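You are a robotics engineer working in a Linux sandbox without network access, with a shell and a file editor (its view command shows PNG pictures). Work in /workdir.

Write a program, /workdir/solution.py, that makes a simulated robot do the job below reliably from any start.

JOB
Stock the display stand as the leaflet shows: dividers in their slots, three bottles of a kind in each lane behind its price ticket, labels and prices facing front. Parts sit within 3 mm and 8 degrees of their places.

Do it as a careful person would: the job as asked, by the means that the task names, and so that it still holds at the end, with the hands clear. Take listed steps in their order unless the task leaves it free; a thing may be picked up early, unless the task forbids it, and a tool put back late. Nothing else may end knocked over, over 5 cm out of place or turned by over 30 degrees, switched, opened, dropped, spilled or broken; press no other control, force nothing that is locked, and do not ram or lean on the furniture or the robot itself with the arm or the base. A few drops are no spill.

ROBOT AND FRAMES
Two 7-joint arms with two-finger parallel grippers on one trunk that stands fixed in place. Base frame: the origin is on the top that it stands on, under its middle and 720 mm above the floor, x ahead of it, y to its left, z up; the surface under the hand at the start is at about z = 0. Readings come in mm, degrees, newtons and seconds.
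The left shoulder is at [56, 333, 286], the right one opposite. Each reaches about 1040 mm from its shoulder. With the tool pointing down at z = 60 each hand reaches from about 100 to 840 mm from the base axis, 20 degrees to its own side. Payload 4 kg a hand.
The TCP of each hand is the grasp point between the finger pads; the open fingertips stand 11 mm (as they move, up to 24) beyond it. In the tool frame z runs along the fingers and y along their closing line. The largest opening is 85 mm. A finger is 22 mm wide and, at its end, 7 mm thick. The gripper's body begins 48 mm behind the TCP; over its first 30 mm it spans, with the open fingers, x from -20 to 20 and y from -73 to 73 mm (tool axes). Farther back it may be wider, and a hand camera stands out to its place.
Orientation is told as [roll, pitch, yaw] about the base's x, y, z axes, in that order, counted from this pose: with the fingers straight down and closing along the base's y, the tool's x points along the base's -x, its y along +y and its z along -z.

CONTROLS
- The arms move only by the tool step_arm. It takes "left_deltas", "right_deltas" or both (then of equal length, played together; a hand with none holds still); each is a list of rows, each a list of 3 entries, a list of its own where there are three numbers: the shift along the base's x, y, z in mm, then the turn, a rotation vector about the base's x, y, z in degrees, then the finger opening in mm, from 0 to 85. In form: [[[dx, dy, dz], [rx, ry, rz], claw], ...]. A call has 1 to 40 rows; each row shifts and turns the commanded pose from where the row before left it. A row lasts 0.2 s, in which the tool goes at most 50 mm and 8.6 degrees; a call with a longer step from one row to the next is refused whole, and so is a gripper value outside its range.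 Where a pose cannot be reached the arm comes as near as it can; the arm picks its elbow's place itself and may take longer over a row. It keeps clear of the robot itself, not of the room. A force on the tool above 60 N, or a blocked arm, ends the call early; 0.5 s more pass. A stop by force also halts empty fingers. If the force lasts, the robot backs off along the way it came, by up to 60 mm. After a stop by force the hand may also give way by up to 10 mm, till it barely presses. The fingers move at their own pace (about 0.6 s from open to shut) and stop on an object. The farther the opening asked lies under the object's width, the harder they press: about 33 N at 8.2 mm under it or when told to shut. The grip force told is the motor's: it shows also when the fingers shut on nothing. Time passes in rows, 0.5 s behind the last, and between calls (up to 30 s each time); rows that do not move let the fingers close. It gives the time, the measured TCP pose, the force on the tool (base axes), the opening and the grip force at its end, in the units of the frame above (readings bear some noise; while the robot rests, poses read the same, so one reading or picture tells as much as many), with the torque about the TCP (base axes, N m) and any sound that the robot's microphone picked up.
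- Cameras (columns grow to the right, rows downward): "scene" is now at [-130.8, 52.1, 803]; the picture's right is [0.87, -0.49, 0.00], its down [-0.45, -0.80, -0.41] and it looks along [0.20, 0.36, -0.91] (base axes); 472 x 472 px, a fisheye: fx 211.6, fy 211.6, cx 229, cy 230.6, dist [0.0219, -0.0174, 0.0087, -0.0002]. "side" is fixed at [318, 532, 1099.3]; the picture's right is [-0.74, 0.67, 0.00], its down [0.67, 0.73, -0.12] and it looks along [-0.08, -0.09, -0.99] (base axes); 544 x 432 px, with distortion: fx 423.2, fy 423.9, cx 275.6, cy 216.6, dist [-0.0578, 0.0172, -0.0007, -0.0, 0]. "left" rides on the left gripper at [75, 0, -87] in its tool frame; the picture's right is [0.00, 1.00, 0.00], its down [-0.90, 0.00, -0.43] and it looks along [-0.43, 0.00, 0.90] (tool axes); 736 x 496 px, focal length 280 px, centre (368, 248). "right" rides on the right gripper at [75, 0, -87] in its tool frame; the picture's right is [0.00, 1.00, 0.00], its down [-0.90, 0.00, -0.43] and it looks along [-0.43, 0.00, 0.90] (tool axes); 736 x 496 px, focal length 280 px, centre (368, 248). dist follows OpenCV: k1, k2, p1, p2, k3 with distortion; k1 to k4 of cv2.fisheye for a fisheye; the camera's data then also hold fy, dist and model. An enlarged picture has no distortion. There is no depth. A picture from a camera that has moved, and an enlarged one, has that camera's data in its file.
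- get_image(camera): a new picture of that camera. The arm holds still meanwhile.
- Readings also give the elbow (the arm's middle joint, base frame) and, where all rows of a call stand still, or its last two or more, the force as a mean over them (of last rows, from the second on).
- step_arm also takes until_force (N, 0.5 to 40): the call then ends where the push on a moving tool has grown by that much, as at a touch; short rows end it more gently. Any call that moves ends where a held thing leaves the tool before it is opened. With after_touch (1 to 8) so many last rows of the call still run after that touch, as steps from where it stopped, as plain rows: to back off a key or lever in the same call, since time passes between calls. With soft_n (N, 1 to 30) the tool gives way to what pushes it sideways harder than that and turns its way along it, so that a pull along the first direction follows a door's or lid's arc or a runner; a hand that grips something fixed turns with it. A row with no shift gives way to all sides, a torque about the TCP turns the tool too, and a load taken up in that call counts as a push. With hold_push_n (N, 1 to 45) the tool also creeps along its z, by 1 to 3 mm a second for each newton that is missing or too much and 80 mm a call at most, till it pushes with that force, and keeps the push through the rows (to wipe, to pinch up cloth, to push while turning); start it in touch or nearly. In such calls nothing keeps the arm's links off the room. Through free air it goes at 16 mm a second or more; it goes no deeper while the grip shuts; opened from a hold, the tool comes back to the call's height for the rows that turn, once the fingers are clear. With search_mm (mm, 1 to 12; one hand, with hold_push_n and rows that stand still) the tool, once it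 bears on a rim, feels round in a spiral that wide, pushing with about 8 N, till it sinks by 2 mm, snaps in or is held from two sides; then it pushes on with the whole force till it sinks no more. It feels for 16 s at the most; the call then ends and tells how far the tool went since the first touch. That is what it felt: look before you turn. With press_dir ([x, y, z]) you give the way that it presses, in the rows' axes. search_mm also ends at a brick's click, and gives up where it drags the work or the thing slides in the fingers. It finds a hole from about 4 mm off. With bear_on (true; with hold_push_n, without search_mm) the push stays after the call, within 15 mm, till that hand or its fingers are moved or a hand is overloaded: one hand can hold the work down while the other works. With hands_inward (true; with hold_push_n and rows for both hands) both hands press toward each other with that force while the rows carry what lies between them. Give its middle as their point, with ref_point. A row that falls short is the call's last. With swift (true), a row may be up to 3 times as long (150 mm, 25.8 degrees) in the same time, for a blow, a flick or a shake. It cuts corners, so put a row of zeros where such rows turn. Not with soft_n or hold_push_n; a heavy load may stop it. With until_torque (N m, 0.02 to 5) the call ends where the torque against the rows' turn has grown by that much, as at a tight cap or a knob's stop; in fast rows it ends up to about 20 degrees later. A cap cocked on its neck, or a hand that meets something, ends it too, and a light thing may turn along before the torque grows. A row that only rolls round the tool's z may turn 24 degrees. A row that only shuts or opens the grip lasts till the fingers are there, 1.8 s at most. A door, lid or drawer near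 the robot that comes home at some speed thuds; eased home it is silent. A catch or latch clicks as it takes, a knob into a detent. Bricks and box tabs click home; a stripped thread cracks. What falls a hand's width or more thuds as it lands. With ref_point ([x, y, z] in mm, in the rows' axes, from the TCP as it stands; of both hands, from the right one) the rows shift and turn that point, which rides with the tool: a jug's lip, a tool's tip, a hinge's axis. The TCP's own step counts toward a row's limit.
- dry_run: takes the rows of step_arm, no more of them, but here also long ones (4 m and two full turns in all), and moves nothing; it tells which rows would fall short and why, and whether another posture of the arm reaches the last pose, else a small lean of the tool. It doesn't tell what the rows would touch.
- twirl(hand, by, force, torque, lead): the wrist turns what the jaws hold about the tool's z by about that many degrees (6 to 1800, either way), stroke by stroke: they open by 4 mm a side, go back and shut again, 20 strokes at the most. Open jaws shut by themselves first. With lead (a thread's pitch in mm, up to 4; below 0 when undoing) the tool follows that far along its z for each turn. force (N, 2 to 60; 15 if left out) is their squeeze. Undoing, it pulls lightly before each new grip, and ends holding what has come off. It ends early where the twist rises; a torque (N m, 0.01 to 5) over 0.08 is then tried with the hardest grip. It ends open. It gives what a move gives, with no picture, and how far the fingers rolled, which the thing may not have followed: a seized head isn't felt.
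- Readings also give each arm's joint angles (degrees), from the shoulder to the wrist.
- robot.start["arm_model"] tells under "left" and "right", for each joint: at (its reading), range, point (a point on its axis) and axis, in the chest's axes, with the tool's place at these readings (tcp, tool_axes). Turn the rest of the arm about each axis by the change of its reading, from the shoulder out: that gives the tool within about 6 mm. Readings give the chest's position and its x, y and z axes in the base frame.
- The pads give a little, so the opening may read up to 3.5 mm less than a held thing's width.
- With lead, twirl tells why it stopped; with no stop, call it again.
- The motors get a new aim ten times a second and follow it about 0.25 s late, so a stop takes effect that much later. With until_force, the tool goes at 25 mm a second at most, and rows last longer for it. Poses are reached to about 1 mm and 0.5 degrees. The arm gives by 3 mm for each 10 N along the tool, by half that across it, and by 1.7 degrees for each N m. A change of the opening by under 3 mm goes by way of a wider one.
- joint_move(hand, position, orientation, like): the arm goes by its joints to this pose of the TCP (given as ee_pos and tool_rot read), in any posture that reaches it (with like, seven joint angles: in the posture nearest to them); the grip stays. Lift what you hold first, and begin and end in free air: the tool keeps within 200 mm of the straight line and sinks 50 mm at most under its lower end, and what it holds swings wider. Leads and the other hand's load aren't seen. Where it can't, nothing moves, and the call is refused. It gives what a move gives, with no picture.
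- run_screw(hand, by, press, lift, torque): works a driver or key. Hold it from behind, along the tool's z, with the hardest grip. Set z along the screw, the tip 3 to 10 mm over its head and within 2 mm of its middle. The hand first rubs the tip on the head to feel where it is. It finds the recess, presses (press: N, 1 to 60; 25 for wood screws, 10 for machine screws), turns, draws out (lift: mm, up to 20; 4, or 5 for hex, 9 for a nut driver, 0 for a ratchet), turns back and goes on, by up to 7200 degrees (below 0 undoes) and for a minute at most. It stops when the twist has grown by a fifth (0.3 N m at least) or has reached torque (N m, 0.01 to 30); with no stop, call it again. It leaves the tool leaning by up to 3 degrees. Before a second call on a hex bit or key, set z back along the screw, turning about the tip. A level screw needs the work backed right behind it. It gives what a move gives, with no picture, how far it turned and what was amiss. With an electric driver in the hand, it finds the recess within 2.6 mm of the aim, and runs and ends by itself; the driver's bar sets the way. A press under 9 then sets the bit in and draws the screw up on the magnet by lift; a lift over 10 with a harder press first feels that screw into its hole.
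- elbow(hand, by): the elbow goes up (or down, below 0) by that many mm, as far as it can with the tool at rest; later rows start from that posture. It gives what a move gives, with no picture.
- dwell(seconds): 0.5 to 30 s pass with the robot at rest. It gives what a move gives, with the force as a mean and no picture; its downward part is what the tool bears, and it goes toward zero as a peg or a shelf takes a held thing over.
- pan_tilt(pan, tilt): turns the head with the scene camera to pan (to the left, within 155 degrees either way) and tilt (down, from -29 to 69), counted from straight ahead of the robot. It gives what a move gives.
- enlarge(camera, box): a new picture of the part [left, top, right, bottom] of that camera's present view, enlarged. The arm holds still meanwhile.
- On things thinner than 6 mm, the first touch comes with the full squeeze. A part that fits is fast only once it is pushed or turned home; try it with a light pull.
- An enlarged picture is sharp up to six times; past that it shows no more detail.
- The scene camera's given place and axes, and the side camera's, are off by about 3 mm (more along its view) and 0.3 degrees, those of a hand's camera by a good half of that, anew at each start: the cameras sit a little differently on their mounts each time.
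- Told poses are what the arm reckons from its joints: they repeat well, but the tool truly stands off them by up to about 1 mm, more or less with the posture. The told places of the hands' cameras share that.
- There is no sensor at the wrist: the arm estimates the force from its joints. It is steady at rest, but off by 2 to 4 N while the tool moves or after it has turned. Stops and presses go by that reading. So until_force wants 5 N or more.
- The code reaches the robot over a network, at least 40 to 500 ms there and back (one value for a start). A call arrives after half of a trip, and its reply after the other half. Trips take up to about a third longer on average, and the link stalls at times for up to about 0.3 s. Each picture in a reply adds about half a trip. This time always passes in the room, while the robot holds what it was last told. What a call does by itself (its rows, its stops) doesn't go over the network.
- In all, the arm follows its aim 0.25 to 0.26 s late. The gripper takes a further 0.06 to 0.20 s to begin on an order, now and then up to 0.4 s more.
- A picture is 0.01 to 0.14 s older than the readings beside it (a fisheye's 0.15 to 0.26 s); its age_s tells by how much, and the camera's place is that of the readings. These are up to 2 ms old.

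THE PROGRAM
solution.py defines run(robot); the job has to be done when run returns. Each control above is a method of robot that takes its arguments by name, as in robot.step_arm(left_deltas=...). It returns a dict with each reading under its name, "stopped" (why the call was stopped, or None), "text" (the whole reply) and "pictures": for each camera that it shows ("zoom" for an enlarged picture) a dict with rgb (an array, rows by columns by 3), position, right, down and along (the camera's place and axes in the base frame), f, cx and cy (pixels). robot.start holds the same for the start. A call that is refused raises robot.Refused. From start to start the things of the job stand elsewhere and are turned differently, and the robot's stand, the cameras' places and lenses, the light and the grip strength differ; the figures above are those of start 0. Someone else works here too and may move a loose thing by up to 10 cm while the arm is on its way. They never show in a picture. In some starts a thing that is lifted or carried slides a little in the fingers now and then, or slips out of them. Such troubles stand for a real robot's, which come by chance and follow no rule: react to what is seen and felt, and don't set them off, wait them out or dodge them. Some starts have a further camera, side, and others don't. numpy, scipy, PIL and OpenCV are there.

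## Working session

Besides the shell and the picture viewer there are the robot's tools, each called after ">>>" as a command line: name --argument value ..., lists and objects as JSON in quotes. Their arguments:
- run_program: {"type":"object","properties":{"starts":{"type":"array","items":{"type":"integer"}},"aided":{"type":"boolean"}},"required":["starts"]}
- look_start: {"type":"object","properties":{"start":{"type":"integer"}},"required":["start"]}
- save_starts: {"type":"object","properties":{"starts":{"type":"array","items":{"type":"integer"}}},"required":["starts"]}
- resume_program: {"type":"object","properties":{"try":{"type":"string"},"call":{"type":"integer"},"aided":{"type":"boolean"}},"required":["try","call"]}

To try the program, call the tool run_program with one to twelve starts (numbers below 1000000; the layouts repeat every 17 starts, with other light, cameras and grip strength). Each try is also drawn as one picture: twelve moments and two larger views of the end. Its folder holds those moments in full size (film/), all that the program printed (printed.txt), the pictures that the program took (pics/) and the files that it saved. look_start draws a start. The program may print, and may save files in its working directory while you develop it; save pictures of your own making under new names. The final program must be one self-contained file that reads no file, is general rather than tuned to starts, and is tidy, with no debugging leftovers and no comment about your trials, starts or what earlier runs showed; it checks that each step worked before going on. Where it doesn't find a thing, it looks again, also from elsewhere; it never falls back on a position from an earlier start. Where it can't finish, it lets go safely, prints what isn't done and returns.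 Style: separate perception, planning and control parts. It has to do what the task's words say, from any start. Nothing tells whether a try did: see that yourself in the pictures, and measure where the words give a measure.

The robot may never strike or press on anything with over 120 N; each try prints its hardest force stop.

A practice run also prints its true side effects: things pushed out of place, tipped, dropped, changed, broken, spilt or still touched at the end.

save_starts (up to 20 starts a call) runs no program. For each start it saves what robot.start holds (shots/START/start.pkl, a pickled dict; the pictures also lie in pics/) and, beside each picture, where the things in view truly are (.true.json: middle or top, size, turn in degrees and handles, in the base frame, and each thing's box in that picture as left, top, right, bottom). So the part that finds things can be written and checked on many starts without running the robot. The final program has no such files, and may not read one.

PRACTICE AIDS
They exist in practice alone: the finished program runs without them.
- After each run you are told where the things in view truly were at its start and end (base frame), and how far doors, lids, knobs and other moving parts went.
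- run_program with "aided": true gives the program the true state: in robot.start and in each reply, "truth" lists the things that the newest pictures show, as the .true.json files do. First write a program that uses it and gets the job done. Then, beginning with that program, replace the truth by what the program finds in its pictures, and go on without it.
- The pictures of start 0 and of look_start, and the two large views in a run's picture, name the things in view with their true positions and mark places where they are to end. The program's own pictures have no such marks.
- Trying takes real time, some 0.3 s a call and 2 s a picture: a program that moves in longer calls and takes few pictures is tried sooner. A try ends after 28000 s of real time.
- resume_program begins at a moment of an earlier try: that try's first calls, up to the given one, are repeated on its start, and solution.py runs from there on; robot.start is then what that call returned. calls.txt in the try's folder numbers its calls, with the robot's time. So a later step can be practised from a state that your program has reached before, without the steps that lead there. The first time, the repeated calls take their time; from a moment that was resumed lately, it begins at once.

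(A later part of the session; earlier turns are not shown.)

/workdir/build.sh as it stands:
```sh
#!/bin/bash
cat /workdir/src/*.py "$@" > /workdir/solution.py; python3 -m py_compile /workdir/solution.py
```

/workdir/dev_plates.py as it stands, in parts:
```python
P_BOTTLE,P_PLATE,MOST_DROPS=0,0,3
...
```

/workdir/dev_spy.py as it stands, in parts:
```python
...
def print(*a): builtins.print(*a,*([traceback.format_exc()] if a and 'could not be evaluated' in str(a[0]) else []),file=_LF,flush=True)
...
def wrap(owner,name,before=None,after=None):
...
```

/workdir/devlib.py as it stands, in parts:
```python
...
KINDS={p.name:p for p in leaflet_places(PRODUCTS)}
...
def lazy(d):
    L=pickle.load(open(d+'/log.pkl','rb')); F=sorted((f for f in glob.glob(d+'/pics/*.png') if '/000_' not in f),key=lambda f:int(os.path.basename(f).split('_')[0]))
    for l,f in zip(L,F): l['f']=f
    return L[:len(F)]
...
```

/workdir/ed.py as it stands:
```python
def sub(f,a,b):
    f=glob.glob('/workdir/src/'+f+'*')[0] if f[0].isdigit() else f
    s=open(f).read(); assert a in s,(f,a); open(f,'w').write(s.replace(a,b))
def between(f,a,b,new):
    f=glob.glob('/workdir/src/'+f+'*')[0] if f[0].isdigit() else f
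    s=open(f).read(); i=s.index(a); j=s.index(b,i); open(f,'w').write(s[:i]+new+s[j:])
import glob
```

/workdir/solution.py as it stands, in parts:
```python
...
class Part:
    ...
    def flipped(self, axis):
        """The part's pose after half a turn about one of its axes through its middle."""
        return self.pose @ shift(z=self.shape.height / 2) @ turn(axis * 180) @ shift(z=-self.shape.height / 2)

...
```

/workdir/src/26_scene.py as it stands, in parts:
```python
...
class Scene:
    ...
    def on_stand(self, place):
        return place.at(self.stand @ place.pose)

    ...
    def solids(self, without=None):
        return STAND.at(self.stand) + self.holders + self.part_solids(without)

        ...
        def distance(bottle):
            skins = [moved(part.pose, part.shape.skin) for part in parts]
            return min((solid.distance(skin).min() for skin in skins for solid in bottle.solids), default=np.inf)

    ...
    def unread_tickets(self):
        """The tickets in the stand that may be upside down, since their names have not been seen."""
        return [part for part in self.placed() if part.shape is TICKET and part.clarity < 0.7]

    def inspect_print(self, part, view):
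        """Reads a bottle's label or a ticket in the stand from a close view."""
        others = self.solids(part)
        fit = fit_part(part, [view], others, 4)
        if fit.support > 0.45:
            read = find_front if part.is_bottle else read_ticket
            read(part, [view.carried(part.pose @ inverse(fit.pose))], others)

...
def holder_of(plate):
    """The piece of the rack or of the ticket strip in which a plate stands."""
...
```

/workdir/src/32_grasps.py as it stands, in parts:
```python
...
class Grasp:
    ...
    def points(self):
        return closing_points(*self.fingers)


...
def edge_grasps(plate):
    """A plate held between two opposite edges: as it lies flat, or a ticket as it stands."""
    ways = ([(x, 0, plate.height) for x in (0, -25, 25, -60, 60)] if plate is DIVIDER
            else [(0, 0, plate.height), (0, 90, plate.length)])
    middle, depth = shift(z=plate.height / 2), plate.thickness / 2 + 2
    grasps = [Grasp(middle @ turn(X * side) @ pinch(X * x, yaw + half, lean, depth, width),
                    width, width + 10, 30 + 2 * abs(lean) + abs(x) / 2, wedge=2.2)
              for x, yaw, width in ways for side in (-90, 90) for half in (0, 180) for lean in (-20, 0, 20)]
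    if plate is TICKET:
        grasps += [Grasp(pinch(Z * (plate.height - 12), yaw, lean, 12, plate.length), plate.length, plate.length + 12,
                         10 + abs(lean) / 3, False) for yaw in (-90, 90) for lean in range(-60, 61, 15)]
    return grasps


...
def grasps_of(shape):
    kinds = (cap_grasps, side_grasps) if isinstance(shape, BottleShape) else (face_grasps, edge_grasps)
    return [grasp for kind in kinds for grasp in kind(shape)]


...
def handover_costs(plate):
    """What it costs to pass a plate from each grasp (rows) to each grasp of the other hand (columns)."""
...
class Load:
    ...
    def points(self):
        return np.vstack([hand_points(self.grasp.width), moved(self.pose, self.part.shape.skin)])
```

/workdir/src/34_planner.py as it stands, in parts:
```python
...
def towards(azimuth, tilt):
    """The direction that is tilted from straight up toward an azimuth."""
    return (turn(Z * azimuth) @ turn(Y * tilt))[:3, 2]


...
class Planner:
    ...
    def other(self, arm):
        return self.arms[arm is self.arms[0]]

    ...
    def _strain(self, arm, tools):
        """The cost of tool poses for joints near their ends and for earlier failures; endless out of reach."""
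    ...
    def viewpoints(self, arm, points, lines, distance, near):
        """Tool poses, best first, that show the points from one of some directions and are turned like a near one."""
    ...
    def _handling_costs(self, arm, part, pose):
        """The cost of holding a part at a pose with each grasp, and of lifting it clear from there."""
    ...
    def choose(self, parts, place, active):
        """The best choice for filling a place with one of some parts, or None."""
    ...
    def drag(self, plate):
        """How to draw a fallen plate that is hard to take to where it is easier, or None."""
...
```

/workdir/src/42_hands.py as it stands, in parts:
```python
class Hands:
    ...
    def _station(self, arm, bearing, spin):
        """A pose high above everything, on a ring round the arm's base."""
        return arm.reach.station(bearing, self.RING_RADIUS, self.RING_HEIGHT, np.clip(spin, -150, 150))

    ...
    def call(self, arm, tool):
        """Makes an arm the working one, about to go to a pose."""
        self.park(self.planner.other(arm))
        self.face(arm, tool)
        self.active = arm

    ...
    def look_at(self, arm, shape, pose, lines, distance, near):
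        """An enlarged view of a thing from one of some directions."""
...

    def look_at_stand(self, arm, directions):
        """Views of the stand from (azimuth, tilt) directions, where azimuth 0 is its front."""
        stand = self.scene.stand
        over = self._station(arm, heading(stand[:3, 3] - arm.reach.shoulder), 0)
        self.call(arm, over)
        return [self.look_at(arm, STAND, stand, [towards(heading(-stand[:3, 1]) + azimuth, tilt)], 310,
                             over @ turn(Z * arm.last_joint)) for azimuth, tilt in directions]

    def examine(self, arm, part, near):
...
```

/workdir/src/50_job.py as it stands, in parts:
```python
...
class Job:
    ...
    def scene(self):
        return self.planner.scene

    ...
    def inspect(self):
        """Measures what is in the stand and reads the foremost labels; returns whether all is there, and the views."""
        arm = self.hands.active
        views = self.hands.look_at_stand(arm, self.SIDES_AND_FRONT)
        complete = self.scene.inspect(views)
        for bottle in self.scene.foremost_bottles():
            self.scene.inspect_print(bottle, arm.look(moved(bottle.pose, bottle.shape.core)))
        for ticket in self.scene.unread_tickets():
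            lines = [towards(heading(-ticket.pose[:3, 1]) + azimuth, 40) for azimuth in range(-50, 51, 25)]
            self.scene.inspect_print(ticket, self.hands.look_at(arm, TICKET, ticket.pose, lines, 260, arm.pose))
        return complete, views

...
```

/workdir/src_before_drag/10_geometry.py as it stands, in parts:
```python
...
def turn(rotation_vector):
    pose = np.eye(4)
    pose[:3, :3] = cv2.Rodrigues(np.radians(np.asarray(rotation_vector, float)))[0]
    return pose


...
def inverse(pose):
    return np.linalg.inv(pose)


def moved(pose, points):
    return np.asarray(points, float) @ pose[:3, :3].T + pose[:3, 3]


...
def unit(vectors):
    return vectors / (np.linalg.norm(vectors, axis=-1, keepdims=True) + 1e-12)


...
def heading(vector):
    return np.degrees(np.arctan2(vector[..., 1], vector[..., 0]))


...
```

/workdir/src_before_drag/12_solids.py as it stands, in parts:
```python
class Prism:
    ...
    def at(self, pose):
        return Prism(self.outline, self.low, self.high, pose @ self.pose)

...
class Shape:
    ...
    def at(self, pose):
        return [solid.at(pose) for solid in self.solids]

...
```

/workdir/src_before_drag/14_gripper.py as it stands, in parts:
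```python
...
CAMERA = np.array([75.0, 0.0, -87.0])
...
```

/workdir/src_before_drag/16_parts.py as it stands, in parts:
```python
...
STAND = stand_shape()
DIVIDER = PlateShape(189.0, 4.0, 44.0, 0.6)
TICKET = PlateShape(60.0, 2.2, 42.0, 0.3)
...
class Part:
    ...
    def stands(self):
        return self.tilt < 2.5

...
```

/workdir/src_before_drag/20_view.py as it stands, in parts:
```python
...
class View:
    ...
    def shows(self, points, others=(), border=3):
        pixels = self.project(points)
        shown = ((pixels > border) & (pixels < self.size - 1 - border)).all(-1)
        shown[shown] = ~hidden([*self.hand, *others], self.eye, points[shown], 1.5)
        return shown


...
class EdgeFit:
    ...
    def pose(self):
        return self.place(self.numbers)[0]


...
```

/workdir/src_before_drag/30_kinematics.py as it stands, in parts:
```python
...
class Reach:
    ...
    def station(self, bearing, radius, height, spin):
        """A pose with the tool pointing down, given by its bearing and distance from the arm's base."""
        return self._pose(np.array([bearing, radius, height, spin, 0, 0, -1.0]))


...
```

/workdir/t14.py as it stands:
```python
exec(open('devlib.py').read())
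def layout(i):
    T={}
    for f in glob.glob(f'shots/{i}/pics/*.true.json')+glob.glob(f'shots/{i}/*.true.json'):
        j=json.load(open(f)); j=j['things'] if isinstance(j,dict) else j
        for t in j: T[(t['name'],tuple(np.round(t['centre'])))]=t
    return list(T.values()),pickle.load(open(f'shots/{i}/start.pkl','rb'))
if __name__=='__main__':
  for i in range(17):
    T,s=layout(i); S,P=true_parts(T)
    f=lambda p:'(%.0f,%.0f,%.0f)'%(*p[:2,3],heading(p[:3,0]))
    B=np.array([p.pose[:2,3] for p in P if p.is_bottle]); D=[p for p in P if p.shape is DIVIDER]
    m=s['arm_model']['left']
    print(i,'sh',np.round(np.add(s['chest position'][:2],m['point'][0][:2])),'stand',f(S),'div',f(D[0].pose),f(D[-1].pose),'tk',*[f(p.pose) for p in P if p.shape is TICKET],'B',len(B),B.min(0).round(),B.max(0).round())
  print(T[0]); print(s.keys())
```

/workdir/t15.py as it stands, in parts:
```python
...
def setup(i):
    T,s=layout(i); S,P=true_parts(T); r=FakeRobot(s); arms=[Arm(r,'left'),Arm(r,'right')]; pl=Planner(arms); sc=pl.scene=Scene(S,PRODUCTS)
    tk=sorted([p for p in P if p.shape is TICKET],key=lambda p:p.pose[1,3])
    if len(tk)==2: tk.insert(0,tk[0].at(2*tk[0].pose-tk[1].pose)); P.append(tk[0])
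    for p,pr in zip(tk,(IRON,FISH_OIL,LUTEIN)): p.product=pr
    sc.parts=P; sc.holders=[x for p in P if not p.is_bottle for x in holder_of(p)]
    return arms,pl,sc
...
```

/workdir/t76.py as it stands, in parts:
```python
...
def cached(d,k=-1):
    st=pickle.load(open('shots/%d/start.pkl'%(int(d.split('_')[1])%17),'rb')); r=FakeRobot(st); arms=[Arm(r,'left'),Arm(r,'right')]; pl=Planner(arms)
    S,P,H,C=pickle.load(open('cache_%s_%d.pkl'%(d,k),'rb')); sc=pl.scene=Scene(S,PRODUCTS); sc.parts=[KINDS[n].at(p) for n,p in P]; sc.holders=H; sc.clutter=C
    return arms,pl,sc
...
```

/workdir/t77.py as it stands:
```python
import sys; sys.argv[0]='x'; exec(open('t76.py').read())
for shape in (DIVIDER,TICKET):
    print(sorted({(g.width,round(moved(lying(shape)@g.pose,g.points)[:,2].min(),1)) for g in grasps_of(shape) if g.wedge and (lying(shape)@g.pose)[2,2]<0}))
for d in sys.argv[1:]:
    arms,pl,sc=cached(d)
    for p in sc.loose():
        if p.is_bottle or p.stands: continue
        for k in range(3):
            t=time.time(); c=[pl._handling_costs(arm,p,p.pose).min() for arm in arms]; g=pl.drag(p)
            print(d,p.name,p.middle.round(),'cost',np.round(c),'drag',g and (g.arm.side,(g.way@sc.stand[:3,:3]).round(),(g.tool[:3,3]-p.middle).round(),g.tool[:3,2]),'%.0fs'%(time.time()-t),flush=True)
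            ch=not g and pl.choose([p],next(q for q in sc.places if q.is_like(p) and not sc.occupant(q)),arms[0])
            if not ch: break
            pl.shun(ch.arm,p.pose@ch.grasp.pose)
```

View /workdir/v/a.png

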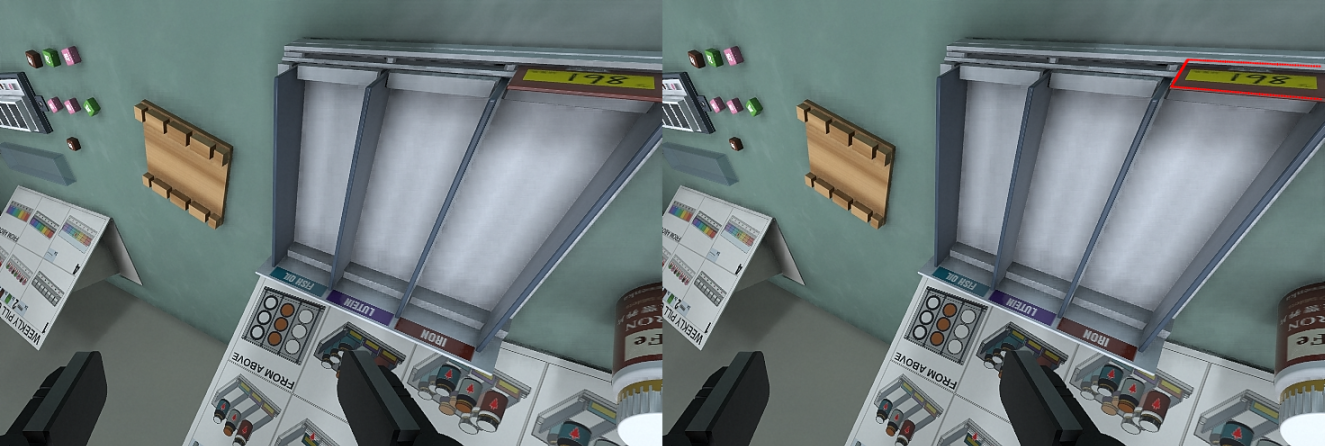

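```bash
cd /workdir && cat t15.py | head -30; cat > t81.py <<'E'
# which arm gets a frontal view of a seated ticket
import sys; sys.argv[0]='x'; exec(open('t15.py').read())
for i in range(17):
    arms,pl,sc=setup(i); sc.parts=[p for p in sc.parts if p.is_bottle]+[sc.on_stand(p) for p in sc.places[:7]]; out=[]
    for t in sc.parts[-3:]:
        s=''
        for arm in arms:
            over=arm.reach.station(heading(t.middle-arm.reach.shoulder),420,380,0)
            lines=[towards(heading(-t.pose[:3,1])+a,45) for a in (-40,-20,0,20,40)]
            T=pl.viewpoints(arm,moved(t.pose,TICKET.extent),lines,int(sys.argv[1]),over)
            if not len(T): s+=' none'; continue
            e=moved(T[0],CAMERA); s+=' %.2f%s'%(-unit(e-t.middle)@t.pose[:3,1],'' if arm.lens.shows(moved(inverse(T[0])@t.pose,TICKET.corners)).all() else '!')
        out.append(s)
    print(i,' |'.join(out),flush=True)
E
python3 t81.py 260; grep -n "extent" src/12_solids.py
```

```text
__name__='x'; exec(open('t14.py').read())
class FakeRobot:
    def __init__(s,st): s.start=st
    def get_image(s,camera): return s.start
def setup(i):
    T,s=layout(i); S,P=true_parts(T); r=FakeRobot(s); arms=[Arm(r,'left'),Arm(r,'right')]; pl=Planner(arms); sc=pl.scene=Scene(S,PRODUCTS)
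    tk=sorted([p for p in P if p.shape is TICKET],key=lambda p:p.pose[1,3])
    if len(tk)==2: tk.insert(0,tk[0].at(2*tk[0].pose-tk[1].pose)); P.append(tk[0])
    for p,pr in zip(tk,(IRON,FISH_OIL,LUTEIN)): p.product=pr
    sc.parts=P; sc.holders=[x for p in P if not p.is_bottle for x in holder_of(p)]
    return arms,pl,sc
if sys.argv[0]=='t15.py':
  for i in map(int,sys.argv[1:]):
    arms,pl,sc=setup(i); act=arms[0]; out=[]; t=time.time(); tr=0
    for place in sc.places:
        c=pl.choose(sc.candidates(place),place,act)
        if c is None: out.append('NONE'); continue
        act,part,g,pose=c; s='%s%.0f'%(act.side[0],angle_between(g.pose[:3,2],-Z))
        if pose is None: s+='*'
        else:
            t1=time.time(); legs=pl.route(act,sc.stand@pose@g.pose,Load(part,g,inverse(g.pose)),part.pose@g.pose); tr+=time.time()-t1
            s+='/m%.0f/h%.0f'%(act.reach.margin(np.array(sum(legs,[part.pose@g.pose]))).min(),legs[0][0][2,3])
        out.append(s); sc.parts.remove(part); sc.parts.append(sc.on_stand(place))
    print(i,round(time.time()-t),round(tr),*out)
0  0.48 0.17 | 0.46 0.18 | 0.38 0.47
1  0.45 0.62 | 0.44 0.59 | 0.45 0.46
2  0.42 0.22 | 0.44 0.23 | 0.43 0.53
3  0.45 0.32 | 0.46 0.40 | 0.48 0.53
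4  0.53 0.36 | 0.69 0.33 | 0.49 0.35
5  0.44 0.49 | 0.36 0.69 | 0.32 0.56
6  0.39 0.69 | 0.42 0.51 | 0.43 0.45
7  0.49 0.36 | 0.48 0.32 | 0.39 0.48
8  0.50 0.35 | 0.64 0.32 | 0.76 0.36
9  0.38 0.51 | 0.33 0.51 | 0.50 0.38
10  0.57 0.32 | 0.69 0.28 | 0.49 0.41
11  0.47 0.16 | 0.40 0.17 | 0.32 0.46
12  0.35 0.73 | 0.31 0.46 | 0.33 0.53
13  0.69 0.42 | 0.65 0.52 | 0.65 0.53
14  0.39 0.47 | 0.55 0.26 | 0.69 0.31
15  0.48 0.48 | 0.50 0.45 | 0.63 0.45
16  0.41 0.38 | 0.56 0.57 | 0.73 0.74
120:    def extent(self):
```

```bash
cd /workdir && python3 - <<'E'
exec(open('ed.py').read())
sub('42','''    def look_at_stand(self, arm, directions):
        """Views of the stand from (azimuth, tilt) directions, where azimuth 0 is its front."""
        stand = self.scene.stand
        over = self._station(arm, heading(stand[:3, 3] - arm.reach.shoulder), 0)
        self.call(arm, over)
        return [self.look_at(arm, STAND, stand, [towards(heading(-stand[:3, 1]) + azimuth, tilt)], 310,
                             over @ turn(Z * arm.last_joint)) for azimuth, tilt in directions]
''','''    def _call_to_stand(self, arm):
        over = self._station(arm, heading(self.scene.stand[:3, 3] - arm.reach.shoulder), 0)
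        self.call(arm, over)
        return over

    def look_at_stand(self, arm, directions):
        """Views of the stand from (azimuth, tilt) directions, where azimuth 0 is its front."""
        stand, over = self.scene.stand, self._call_to_stand(arm)
        return [self.look_at(arm, STAND, stand, [towards(heading(-stand[:3, 1]) + azimuth, tilt)], 310,
                             over @ turn(Z * arm.last_joint)) for azimuth, tilt in directions]

    def look_at_ticket(self, arm, ticket):
        """A close view of the front of a ticket in the stand."""
        lines = [towards(heading(-ticket.pose[:3, 1]) + azimuth, 45) for azimuth in range(-40, 41, 20)]
        return self.look_at(arm, TICKET, ticket.pose, lines, 260, self._call_to_stand(arm))
''')
sub('50','''        for ticket in self.scene.unread_tickets():
            lines = [towards(heading(-ticket.pose[:3, 1]) + azimuth, 40) for azimuth in range(-50, 51, 25)]
            self.scene.inspect_print(ticket, self.hands.look_at(arm, TICKET, ticket.pose, lines, 260, arm.pose))
''','''        for reader in (arm, self.planner.other(arm)):
            for ticket in self.scene.unread_tickets():
                self.scene.inspect_print(ticket, self.hands.look_at_ticket(reader, ticket))
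''')
sub('32','''    """A plate held between two opposite edges: as it lies flat, or a ticket as it stands."""
    ways = ([(x, 0, plate.height) for x in (0, -25, 25, -60, 60)] if plate is DIVIDER
            else [(0, 0, plate.height), (0, 90, plate.length)])
''','''    """A plate held between two opposite edges: as it lies flat, or a ticket as it stands.

    A flat ticket is so thin that only the corners of leaning fingers get hold of it.
    """
    if plate is DIVIDER:
        ways, leans = [(x, 0, plate.height) for x in (0, -25, 25, -60, 60)], (-20, 0, 20)
    else:
        ways, leans = [(0, 0, plate.height), (0, 90, plate.length)], (-20, 20)
''')
sub('32','''for half in (0, 180) for lean in (-20, 0, 20)]
    if plate is TICKET:''','''for half in (0, 180) for lean in leans]
    if plate is TICKET:''')
E
cat dev_x.py | head -60; cat runs/036_start330/log.txt | cut -c1-200 | tail -30
```

```text
def run(robot):
    arm=Arm(robot,'right'); arm.claw=72.0
    def where():
        T=robot.get_image(camera='right')['truth']; t=min((t for t in T if 'ticket' in t['name']),key=lambda t:np.linalg.norm(t['centre']-arm.pose[:3,3])); return t
    for rep in range(3):
      for depth,squeeze,lean in itertools.product((0.3,1.3,2.5),(3,5,60),(0,20)):
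        t=where(); yaw=t['yaw']-90; yaw=-94+wrapped(yaw+94,180)
        tool=pinch((*t['centre'][:2],14),yaw,lean,depth,60)
        arm.claw=72.0; arm.follow([shift(z=15)@tool]); arm.creep(tool); z=arm.pose[2,3]-tool[2,3]
        arm.grip(60-squeeze); w=arm.opening; arm.follow([shift(z=12)@arm.pose],stride=6); w2=arm.opening; h=where()['centre'][2]
        print(depth,squeeze,lean,'z %.1f'%z,w,w2,'lifted' if h>20 else 'FAIL',t['centre'],t['yaw'])
        if h>20: arm.creep(shift(z=1.5)@tool)
        arm.grip(72)cat: runs/036_start330/log.txt: No such file or directory
```

```bash
cd /workdir && (python3 t77.py 030_start330 030_start332 030_start328 & python3 t65.py 0 4 10; wait); python3 mkresume.py 035_start330 393; echo "
for _ in [0]:
    _i2=Job.__init__
    def _init2(s,robot):
        _i2(s,robot)
        for p in s.scene.parts:
            if p.shape is TICKET and s.scene.over_stand(p.middle): p.clarity=0
    Job.__init__=_init2
Job.STAGE_ENDS=(4,5)" >> dev_state.py; ./build.sh dev_spy.py dev_state.py; tail -3 runs/035_start330/calls.txt | cut -c1-200
```

```text
[(44.0, np.float64(1.7)), (44.0, np.float64(1.9))]
[(42.0, np.float64(1.6)), (60.0, np.float64(2.5))]
0 7 l20 l20 l20 r0 r0>l120>r20 r10 r0 l0 l0 l0 l0 l15 l15 l15 . l15 | touch 0 15 15 15 15 15 30 15 0
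4 9 r10 r10 r10 r20 l30>r120>l0 l60>r150>l30 l10 l0 l0 l0 l0 l0 l0 l0 . r15 | touch 0 0 0 0 15 0 0 0 0
10 10 r10 r10 r20 r20 l30>r120>l0 l0 l20 l0 l0 l0 l0 l0 l0 l0 l15 l15 | touch 0 0 0 0 0 0 0 0 0
676 1546.8 s enlarge
677 1549.8 s step_arm
678 1552.6 s joint_moveTraceback (most recent call last):
  File "/workdir/t77.py", line 5, in <module>
    arms,pl,sc=cached(d)
               ~~~~~~^^^
  File "<string>", line 6, in cached
ValueError: invalid literal for int() with base 10: 'start330'
```

```bash
cd /workdir && python3 t77.py 030_330 030_332 030_328
```

```text
[(44.0, np.float64(1.7)), (44.0, np.float64(1.9))]
[(42.0, np.float64(1.6)), (60.0, np.float64(2.5))]
030_330 iron ticket [293. 300.  28.] cost [inf inf] drag ('right', array([ 0., 55.,  0.]), array([-29.,  -8.,  34.]), array([ 0.,  0., -1.])) 2s
030_332 divider [ 302. -136.    2.] cost [inf inf] drag ('left', array([-0., 80.,  0.]), array([ 0.,  0., 26.]), array([ 0.,  0., -1.])) 5s
030_328 lutein ticket [187. -10.   5.] cost [ 2. 62.] drag None 0s
030_328 lutein ticket [187. -10.   5.] cost [ 2. 62.] drag None 0s
030_328 lutein ticket [187. -10.   5.] cost [ 2. 62.] drag None 0s
```

>>> resume_program --try "035_start330" --call 678 --aided true

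```text
start 330: the program ran to its end; ended at 2178 s after 227 calls; force stops 0; side effects: none; picture: runs/037_start330/film.png
truly, at the start (base frame, mm): display stand middle [368.0, 358.0, 37.0], turned -95.0 degrees; lane divider middle [403.0, 133.0, 30.0], turned -109.0 degrees; lane divider middle [392.0, 99.0, 30.0], turned -109.0 degrees; lane divider middle [380.0, 65.0, 30.0], turned -109.0 degrees; lane divider middle [368.0, 31.0, 30.0], turned -109.0 degrees; price ticket middle [150.0, 56.0, 29.0], turned -71.0 degrees; price ticket middle [94.0, 223.0, 29.0], turned -71.0 degrees; price ticket middle [122.0, 139.0, 29.0], turned -71.0 degrees; sealed lutein bottle middle [132.0, 494.0, 51.0], turned -42.0 degrees; sealed iron bottle middle [117.0, 600.0, 57.0], turned 179.0 degrees; sealed fish oil bottle middle [233.0, 707.0, 47.0], turned -67.0 degrees; sealed fish oil bottle middle [323.0, 540.0, 47.0], turned -125.0 degrees; sealed lutein bottle middle [317.0, 620.0, 51.0], turned 0.0 degrees; sealed iron bottle middle [325.0, 714.0, 57.0], turned -79.0 degrees; sealed iron bottle middle [428.0, 541.0, 57.0], turned -40.0 degrees; sealed fish oil bottle middle [429.0, 634.0, 47.0], turned -172.0 degrees
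truly, at the end (base frame, mm): display stand middle [369.0, 358.0, 37.0], turned -95.0 degrees; lane divider middle [370.0, 324.0, 36.0], turned -95.0 degrees; lane divider middle [364.0, 256.0, 36.0], turned -95.0 degrees; lane divider middle [376.0, 392.0, 36.0], turned -95.0 degrees; lane divider middle [382.0, 459.0, 36.0], turned 85.0 degrees; price ticket middle [357.0, 299.0, 15.0], turned -5.0 degrees; price ticket middle [94.0, 223.0, 29.0], turned -71.0 degrees; price ticket middle [123.0, 139.0, 29.0], turned -71.0 degrees; sealed lutein bottle middle [132.0, 494.0, 51.0], turned -42.0 degrees; sealed iron bottle middle [117.0, 600.0, 57.0], turned 179.0 degrees; sealed fish oil bottle middle [233.0, 707.0, 47.0], turned -67.0 degrees; sealed fish oil bottle middle [323.0, 540.0, 47.0], turned -125.0 degrees; sealed lutein bottle middle [317.0, 620.0, 51.0], turned 0.0 degrees; sealed iron bottle middle [325.0, 714.0, 57.0], turned -79.0 degrees; sealed iron bottle middle [428.0, 541.0, 57.0], turned -40.0 degrees; sealed fish oil bottle middle [429.0, 634.0, 47.0], turned -172.0 degrees
```

```bash
cd /workdir; grep -v -E "^   (jm|stand)" runs/037_start330/log.txt | cut -c1-220
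```

```text
survey [37 1637s cpu1]
INSPECT [46 1653s cpu3] False 0.0/0 0.0/0 0.0/0 0.0/0 - - - - - - - - - - - - 
   true 0.7/0 0.7/0 0.5/0 0.4/0 - - - - - - - - - - - -
   ticket lutein ticket 10 clarity 0.0 turned terr [ 1.3 -2.6  0.2] yaw -0 tilt 0/0
   ticket fish oil ticket 10 clarity 0.0 turned terr [ 1.1 -1.1  0.6] yaw -1 tilt 0/0
   ticket iron ticket 10 clarity 0.0  terr [-0.2 -2.1  0.1] yaw -180 tilt 90/90
surveyed [46 1653s cpu36] [] 
      iron ticket [357. 297.  15.] terr [-0.2 -2.1  0.1] yaw -180 tilt 90/90 
      TRUE price ticket [357.0, 299.0, 15.0] tilt 90
== [46 1653s cpu36] iron ticket 4
Setback: no iron ticket is in reach
survey [81 1758s cpu39]
INSPECT [90 1771s cpu40] True 0.0/0 0.0/0 0.0/0 0.0/0 - - - - - - - - - - - - 
   true 0.7/0 0.7/0 0.5/0 0.4/0 - - - - - - - - - - - -
   ticket lutein ticket 10 clarity 0.0 turned terr [ 1.2 -2.2  0.2] yaw -1 tilt 0/0
   ticket fish oil ticket 10 clarity 0.0 turned terr [ 0.9 -1.2  0.1] yaw -0 tilt 0/0
   ticket iron ticket 10 clarity 0.0  terr [-0.1 -2.3  0.1] yaw 0 tilt 90/90
surveyed [90 1771s cpu72] [] 
      iron ticket [357. 297.  15.] terr [-0.1 -2.3  0.1] yaw 0 tilt 90/90 
      TRUE price ticket [357.0, 299.0, 15.0] tilt 90
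== [90 1771s cpu72] iron ticket 4
Setback: no iron ticket is in reach
survey [126 1879s cpu74]
INSPECT [135 1895s cpu75] True 0.0/0 0.0/0 0.0/0 0.0/0 - - - - - - - - - - - - 
   true 0.7/0 0.7/0 0.5/0 0.4/0 - - - - - - - - - - - -
   ticket lutein ticket 10 clarity 0.0 turned terr [ 1.1 -2.7  0.2] yaw -1 tilt 0/0
   ticket fish oil ticket 10 clarity 0.0 turned terr [ 0.9 -1.5  0.6] yaw -0 tilt 0/0
   ticket iron ticket 10 clarity 0.0  terr [-0.2 -2.1  0.1] yaw 0 tilt 90/90
surveyed [135 1895s cpu106] [] 
      iron ticket [357. 297.  15.] terr [-0.2 -2.1  0.1] yaw 0 tilt 90/90 
      TRUE price ticket [357.0, 299.0, 15.0] tilt 90
== [135 1895s cpu106] iron ticket 4
Setback: no iron ticket is in reach
survey [170 2002s cpu108]
INSPECT [179 2015s cpu109] True 0.0/0 0.0/0 0.0/0 0.0/0 - - - - - - - - - - - - 
   true 0.7/0 0.7/0 0.5/0 0.4/0 - - - - - - - - - - - -
   ticket fish oil ticket 10 clarity 0.0 turned terr [ 0.8 -0.9  0.1] yaw -0 tilt 0/0
   ticket lutein ticket 10 clarity 0.0 turned terr [ 1.6 -2.2  0.1] yaw 0 tilt 0/0
   ticket iron ticket 10 clarity 0.0  terr [0.1 1.  0.1] yaw 0 tilt 90/90
surveyed [179 2015s cpu140] [] 
      iron ticket [357. 300.  15.] terr [0.1 1.  0.1] yaw 0 tilt 90/90 
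      TRUE price ticket [357.0, 299.0, 15.0] tilt 90
== [179 2015s cpu140] iron ticket 4
Setback: no iron ticket is in reach
survey [216 2125s cpu142]
INSPECT [225 2141s cpu143] True 0.0/0 0.0/0 0.0/0 0.0/0 - - - - - - - - - - - - 
   true 0.7/0 0.7/0 0.5/0 0.4/0 - - - - - - - - - - - -
   ticket lutein ticket 10 clarity 0.0  terr [ 1.2 -2.7  0.3] yaw -0 tilt 0/0
   ticket fish oil ticket 10 clarity 0.0 turned terr [ 0.9 -1.4  0.6] yaw 0 tilt 0/0
   ticket iron ticket 10 clarity 0.0  terr [-0.3 -2.   0.1] yaw 0 tilt 90/90
surveyed [225 2141s cpu174] [] 
      iron ticket [357. 297.  15.] terr [-0.3 -2.   0.1] yaw 0 tilt 90/90 
      TRUE price ticket [357.0, 299.0, 15.0] tilt 90
== [225 2141s cpu174] iron ticket 4
Setback: no iron ticket is in reach
Not done: iron ticket, lutein ticket, fish oil ticket, iron bottle, lutein bottle, fish oil bottle, iron bottle, lutein bottle, fish oil bottle, iron bottle, lutein bottle, fish oil bottle.
END [227 2178s cpu176]
```

```bash
cd /workdir && grep -E "can_take|Setback|DRAG" runs/035_start330/log.txt | cut -c1-160; cat runs/036_start330/printed.txt | head -20; cat > t82.py <<'E'
import sys; sys.argv[0]='x'; exec(open('t76.py').read())
arms,pl,sc=cached('030_330')
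L=lazy('runs/037_start330'); l=[l for l in L if l['n']>50][0]; sc.parts=[KINDS[n].at(p) for n,p in l['parts']]; sc.stand=l['stand']
p=[p for p in sc.parts if p.name=='iron ticket'][0]
print((inverse(sc.stand)@p.pose).round(2), moved(inverse(sc.stand),p.middle))
G=grasps_of(TICKET)
for i,g in enumerate(G):
    T=p.pose@g.pose
    if g.wedge and T[2,2]<0:
        pts=moved(T,g.points); D=np.array([s.distance(pts) for s in sc.solids(p)]); k=np.unravel_index(D.argmin(),D.shape)
        print(i,g.width,(inverse(sc.stand)@T)[:3,2],D.min().round(1),k[0],g.points[k[1]],moved(inverse(sc.stand),pts[k[1]]),[pl._strain(a,T[None]).round() for a in arms],[pl._handling_costs(a,p,p.pose)[i] for a in arms])
print(pl.drag(p))
E
python3 t82.py
```

```text
Setback: no iron ticket is in reach
   can_take True right iron ticket [290. 308.  36.] g45 w42/52 lean90 regrasp twist 1.2
   can_take True right iron ticket [287. 306.  35.] g45 w42/52 lean90 regrasp twist 23.5
Setback: the right hand did not get hold of the iron ticket
   DRAG [167 1008s cpu133] iron ticket right [323. 306.  15.] [ 16. -11.   0.]
   can_take True right iron ticket [337. 297.  15.] g57 w60/70 lean90 regrasp twist 20.5
   can_take True right iron ticket [337. 297.  15.] g57 w60/70 lean90 regrasp twist 22.0
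Setback: the right hand did not get hold of the iron ticket
   can_take True right iron ticket [338. 297.  15.] g57 w60/70 lean90 regrasp twist 18.1
   can_take True right iron ticket [338. 296.  15.] g57 w60/70 lean90 regrasp twist 37.1
Setback: the right hand did not get hold of the iron ticket
   can_take True left iron ticket [335. 295.  15.] g59 w60/70 lean110 regrasp twist 2.3
   can_take True right iron ticket [335. 295.  15.] g57 w60/70 lean90 regrasp twist 4.0
   can_take True right iron ticket [334. 297.  15.] g58 w60/70 lean110 regrasp twist 19.7
   can_take True left iron ticket [439.   4. 331.] g5 w2/14 lean10 regrasp twist 45.5
0.3 3 0 z 0.3 57.7 57.1 FAIL [338.0, 295.0, 15.0] -4.0
0.3 3 20 z -0.6 59.9 59.9 lifted [339.0, 295.0, 15.0] -4.0
0.3 5 0 z -0.5 55.7 55.2 FAIL [340.0, 296.0, 15.0] -4.0
0.3 5 20 z -0.3 59.9 59.9 lifted [341.0, 295.0, 15.0] -4.0
0.3 60 0 z -0.1 0.0 0.0 FAIL [341.0, 297.0, 15.0] -3.0
0.3 60 20 z -0.7 59.9 59.9 lifted [346.0, 297.0, 15.0] -3.0
1.3 3 0 z 0.1 57.7 57.1 FAIL [346.0, 298.0, 15.0] -3.0
1.3 3 20 z 0.6 59.9 59.9 lifted [346.0, 297.0, 15.0] -3.0
1.3 5 0 z -0.9 55.2 55.2 FAIL [346.0, 299.0, 15.0] -2.0
1.3 5 20 z 1.3 59.9 59.9 lifted [346.0, 298.0, 15.0] -2.0
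1.3 60 0 z 0.4 0.0 0.0 FAIL [346.0, 298.0, 15.0] -2.0
1.3 60 20 z -0.1 59.6 59.6 lifted [355.0, 297.0, 15.0] -2.0
2.5 3 0 z -0.0 57.7 57.1 FAIL [355.0, 297.0, 15.0] -2.0
2.5 3 20 z -0.0 59.9 59.9 lifted [355.0, 296.0, 15.0] -2.0
2.5 5 0 z 0.4 55.7 55.2 FAIL [356.0, 296.0, 15.0] -2.0
2.5 5 20 z 0.2 59.9 59.9 lifted [356.0, 296.0, 15.0] -2.0
2.5 60 0 z -0.5 0.0 0.0 FAIL [356.0, 296.0, 15.0] -2.0
2.5 60 20 z 0.1 59.9 59.9 lifted [363.0, 295.0, 15.0] -2.0
0.3 3 0 z 0.4 57.7 57.1 FAIL [363.0, 295.0, 15.0] -2.0
0.3 3 20 z 0.4 59.9 59.9 lifted [364.0, 294.0, 15.0] -2.0
[[ 0.    0.   -1.   80.41]
 [-1.    0.   -0.   -7.4 ]
 [ 0.    1.    0.   15.1 ]
 [ 0.    0.    0.    1.  ]] [59.41 -7.44 15.1 ]
44 42.0 [ 0.   -0.34 -0.94] -1.6 37 [ 11.   -25.   -20.87] [34.35 17.85 52.59] [array([0.]), array([inf])] [np.float64(inf), np.float64(inf)]
45 42.0 [-0.    0.34 -0.94] -1.5 37 [-11.   -25.   -20.87] [ 34.47 -32.86  52.59] [array([inf]), array([0.])] [np.float64(inf), np.float64(inf)]
46 42.0 [-0.    0.34 -0.94] -1.5 37 [ 11.    25.   -20.87] [ 34.47 -32.86  52.59] [array([inf]), array([0.])] [np.float64(inf), np.float64(inf)]
47 42.0 [ 0.   -0.34 -0.94] -1.6 37 [-11.    25.   -20.87] [34.35 17.85 52.59] [array([inf]), array([inf])] [np.float64(inf), np.float64(inf)]
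52 60.0 [ 0.34  0.   -0.94] -2.0 37 [ 11.    30.   -24.19] [33.99 22.5  52.59] [array([10.]), array([inf])] [np.float64(inf), np.float64(inf)]
53 60.0 [-0.34 -0.   -0.94] 2.5 0 [-11.   -35.    14.17] [ 71.72 -42.42  16.55] [array([11.]), array([5.])] [np.float64(28.224310967554963), np.float64(21.927714174268154)]
54 60.0 [-0.34 -0.   -0.94] 2.5 0 [11.   35.   14.17] [ 71.72 -42.42  16.55] [array([9.]), array([17.])] [np.float64(26.472421462873786), np.float64(33.96869216056236)]
55 60.0 [ 0.34  0.   -0.94] -2.0 37 [-11.   -30.   -24.19] [33.99 22.5  52.59] [array([11.]), array([inf])] [np.float64(inf), np.float64(inf)]
None
```

```bash
cd /workdir && cat >> t82.py <<'E'
H=handover_costs(TICKET)
print([(i,np.isfinite(H[i]).sum(),H[i].min().round()) for i,g in enumerate(G) if g.wedge])
print(pl.choose([p],sc.places[4],arms[0]))
H=handover_costs(DIVIDER)
print([(i,int(np.isfinite(H[i]).sum())) for i,g in enumerate(grasps_of(DIVIDER)) if g.wedge])
E
python3 t82.py | tail -12
```

```text
54 60.0 [-0.34 -0.   -0.94] 2.5 0 [11.   35.   14.17] [ 71.72 -42.42  16.55] [array([9.]), array([17.])] [np.float64(26.472421462873786), np.float64(33.96869216056236)]
55 60.0 [ 0.34  0.   -0.94] -2.0 37 [-11.   -30.   -24.19] [33.99 22.5  52.59] [array([11.]), array([inf])] [np.float64(inf), np.float64(inf)]
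None
[(44, np.int64(10), np.float64(235.0)), (45, np.int64(12), np.float64(235.0)), (46, np.int64(10), np.float64(235.0)), (47, np.int64(12), np.float64(235.0)), (48, np.int64(10), np.float64(235.0)), (49, np.int64(12), np.float64(235.0)), (50, np.int64(10), np.float64(235.0)), (51, np.int64(12), np.float64(235.0)), (52, np.int64(6), np.float64(196.0)), (53, np.int64(32), np.float64(169.0)), (54, np.int64(30), np.float64(169.0)), (55, np.int64(16), np.float64(196.0)), (56, np.int64(30), np.float64(169.0)), (57, np.int64(16), np.float64(196.0)), (58, np.int64(6), np.float64(196.0)), (59, np.int64(32), np.float64(169.0))]
Choice(arm=<__main__.Arm object at 0x7fd808a58830>, part=Part(shape=<__main__.PlateShape object at 0x7fd808a202d0>, product=Product(name='iron', bottle=<__main__.BottleShape object at 0x7fd80979af90>, pitch=53.7, ticket_paint=((0.3, 0.17, 0.12), (0.58, 0.3, 0.23)), cap_paint=((1.04, 1.0, 0.96), (1.0, 1.0, 1.0), (0.95, 1.0, 1.05), (1.3, 1.25, 1.2), (1.25, 1.25, 1.25), (1.1875, 1.25, 1.3125)), label_paint=((0.3, 0.17, 0.12), (0.58, 0.3, 0.23)), print=[(-27.5, 27.5, 49.5, 71.8, 1), (-16, 16, 54, 64, 0.7), (-27, 27, 37.3, 44.5, 0.55), (-45, 45, 26, 33.3, 0.5), (-27.5, 27.5, 18, 22, 0.25), (-32, 32, 6.8, 11.7, 0.45), (-63.5, -56, 0, 80, 0.4), (56, 63.5, 0, 80, 0.4), (-176, -69, 18, 46.5, 0.08), (84, 176, 7, 46.5, 0.08), (-177, -117.5, 6.5, 16.5, 1), (-174, -121, 9.5, 13.7, 0.7), (133.5, 178.5, 6.5, 27.5, 1), (137, 175, 11, 25.8, 0.65)]), pose=array([[ -1.  ,  -0.  ,   0.08, 355.02],
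       [  0.08,  -0.  ,   1.  , 275.99],
       [  0.  ,   1.  ,   0.  ,  15.1 ],
       [  0.  ,   0.  ,   0.  ,   1.  ]]), clarity=0.0), grasp=Grasp(pose=array([[ 0.  ,  1.  , -0.  ,  0.  ],
       [-0.34, -0.  , -0.94, 18.53],
       [-0.94,  0.  ,  0.34, 14.26],
       [ 0.  ,  0.  ,  0.  ,  1.  ]]), width=60.0, opening=70.0, cost=70.0, final=False, wedge=2.2), pose=None)
[(144, 46), (145, 48), (146, 46), (147, 46), (148, 48), (149, 46), (150, 46), (151, 48), (152, 46), (153, 46), (154, 48), (155, 46), (156, 67), (157, 60), (158, 46), (159, 46), (160, 60), (161, 69), (162, 67), (163, 60), (164, 46), (165, 46), (166, 60), (167, 69), (168, 46), (169, 60), (170, 69), (171, 67), (172, 60), (173, 46), (174, 46), (175, 60), (176, 69), (177, 67), (178, 60), (179, 46), (180, 105), (181, 94), (182, 74), (183, 74), (184, 94), (185, 107), (186, 105), (187, 94), (188, 74), (189, 74), (190, 94), (191, 107), (192, 74), (193, 94), (194, 107), (195, 105), (196, 94), (197, 74), (198, 74), (199, 94), (200, 107), (201, 105), (202, 94), (203, 74)]
```

```bash
cd /workdir && cat >> t82.py <<'E'
ST=eval(open('dev_state.py').read().split('STATE=')[1].split('\n')[0])
print([(a,np.round(np.array(b)[:3,3]).tolist()) for a,b in ST['first']])
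sc.holders=[x for a,b in ST['first'] for x in holder_of(KINDS[a].at(np.array(b)))]
print('with dev holders:',pl.choose([p],sc.places[4],arms[0]))
E
python3 t82.py | tail -2; cat dev_plates.py dev_drop.py
```

```text
[('divider', [381.0, 457.0, 14.0]), ('divider', [375.0, 389.0, 14.0]), ('divider', [370.0, 321.0, 14.0]), ('divider', [364.0, 254.0, 14.0]), ('lutein ticket', [96.0, 221.0, 8.0]), ('fish oil ticket', [124.0, 138.0, 8.0]), ('iron ticket', [324.0, 309.0, 14.0])]
with dev holders: None

P_BOTTLE,P_PLATE,MOST_DROPS=0,0,3
Job.STAGE_ENDS=(4,7)
def _p(s,arm,pose):
    global P_PLATE
    P_PLATE=0.6 if arm.load.part.shape is TICKET else 0.3
wrap(Hands,'insert',_p)


LIMIT=3000; Job.MOST_SETBACKS=8
DROP=dict(armed=None,n=0,rng=None,last=False)
P_BOTTLE,P_PLATE,MOST_DROPS=0.5,0.0,4
def _arm_drop(s,arm,pose):
    if DROP['rng'] is None: DROP['rng']=np.random.default_rng(int(SPY[0].start['pictures']['left']['rgb'].sum()))
    g=DROP['rng']
    if DROP['n']<MOST_DROPS and g.random()<(P_BOTTLE if arm.load.part.is_bottle else P_PLATE): DROP['armed']=g.uniform(0.15,1.05)
wrap(Hands,'insert',_arm_drop)
_step0=Arm._step
def _step(self,rows,**limits):
    f,DROP['armed']=DROP['armed'],None
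    if f is None or not self.load: return _step0(self,rows,**limits)
    DROP['n']+=1; k=int(f*len(rows)); w=self.opening+12
    rows=(rows+[[[0,0,0],[0,0,0],0]]*3)[:k+2]; rows=rows[:k]+[[r[0],r[1],w] for r in rows[k:]]
    self._read(self.robot.step_arm(**{self.side+'_deltas':rows})); name,self.load=self.load.part.name,None
    raise Setback('FORCED drop of %s %.2f at %s stand %s'%(name,f,self.pose[:3,3].round(),moved(inverse(JOB[0].scene.stand),self.pose[:3,3])[:2].round()))
Arm._step=_step
_try0=Job._try; SAME=[]
def _try(self,*steps):
    n=DROP['n']; filled=self.scene and sum(bool(self.scene.occupant(p)) for p in self.scene.places)
    r=_try0(self,*steps)
    if len(steps)==3:
        SAME.append(n==DROP['n'] and filled==(self.scene and sum(bool(self.scene.occupant(p)) for p in self.scene.places)))
        if SAME[-2:]==[True,True]: raise SystemError('no progress')
    return r
Job._try=_try
```

```bash
cd /workdir && cat > dev_flip.py <<'E'

FLIP=[]
def _flip(r,b,s,views):
    global MOST_DROPS
    if FLIP: return
    g=np.random.default_rng(int(SPY[0].start['pictures']['right']['rgb'].sum())); FLIP.append(g.random()<0.45)
    T=[p for p in s.parts if p.shape is TICKET]
    if FLIP[0] and T:
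        t=T[g.integers(len(T))]; t.pose,t.clarity=t.flipped(Y),0.0; MOST_DROPS=0; print('FORCED flip of',t.name)
    else: MOST_DROPS=2
wrap(Scene,'survey',None,_flip)
E
./build.sh dev_spy.py dev_drop.py dev_plates.py dev_flip.py; python3 -c "import ast;ast.parse(open('solution.py').read())"; cat sm.sh; df -h /workdir | tail -1
```

```text
#!/bin/bash
for r in "$@"; do echo "## $r"; grep -E "^(Setback|surveyed|      |Not done|The stand|END|Trace|   rest|   can_take.*regrasp)" $r/log.txt | sed 's/ cpu[0-9]*//; s/sealed //; s/array//g; s/  */ /g' | cut -c1-${W:-130}; done
/dev/vda        252G   11G   71G  13% /
```

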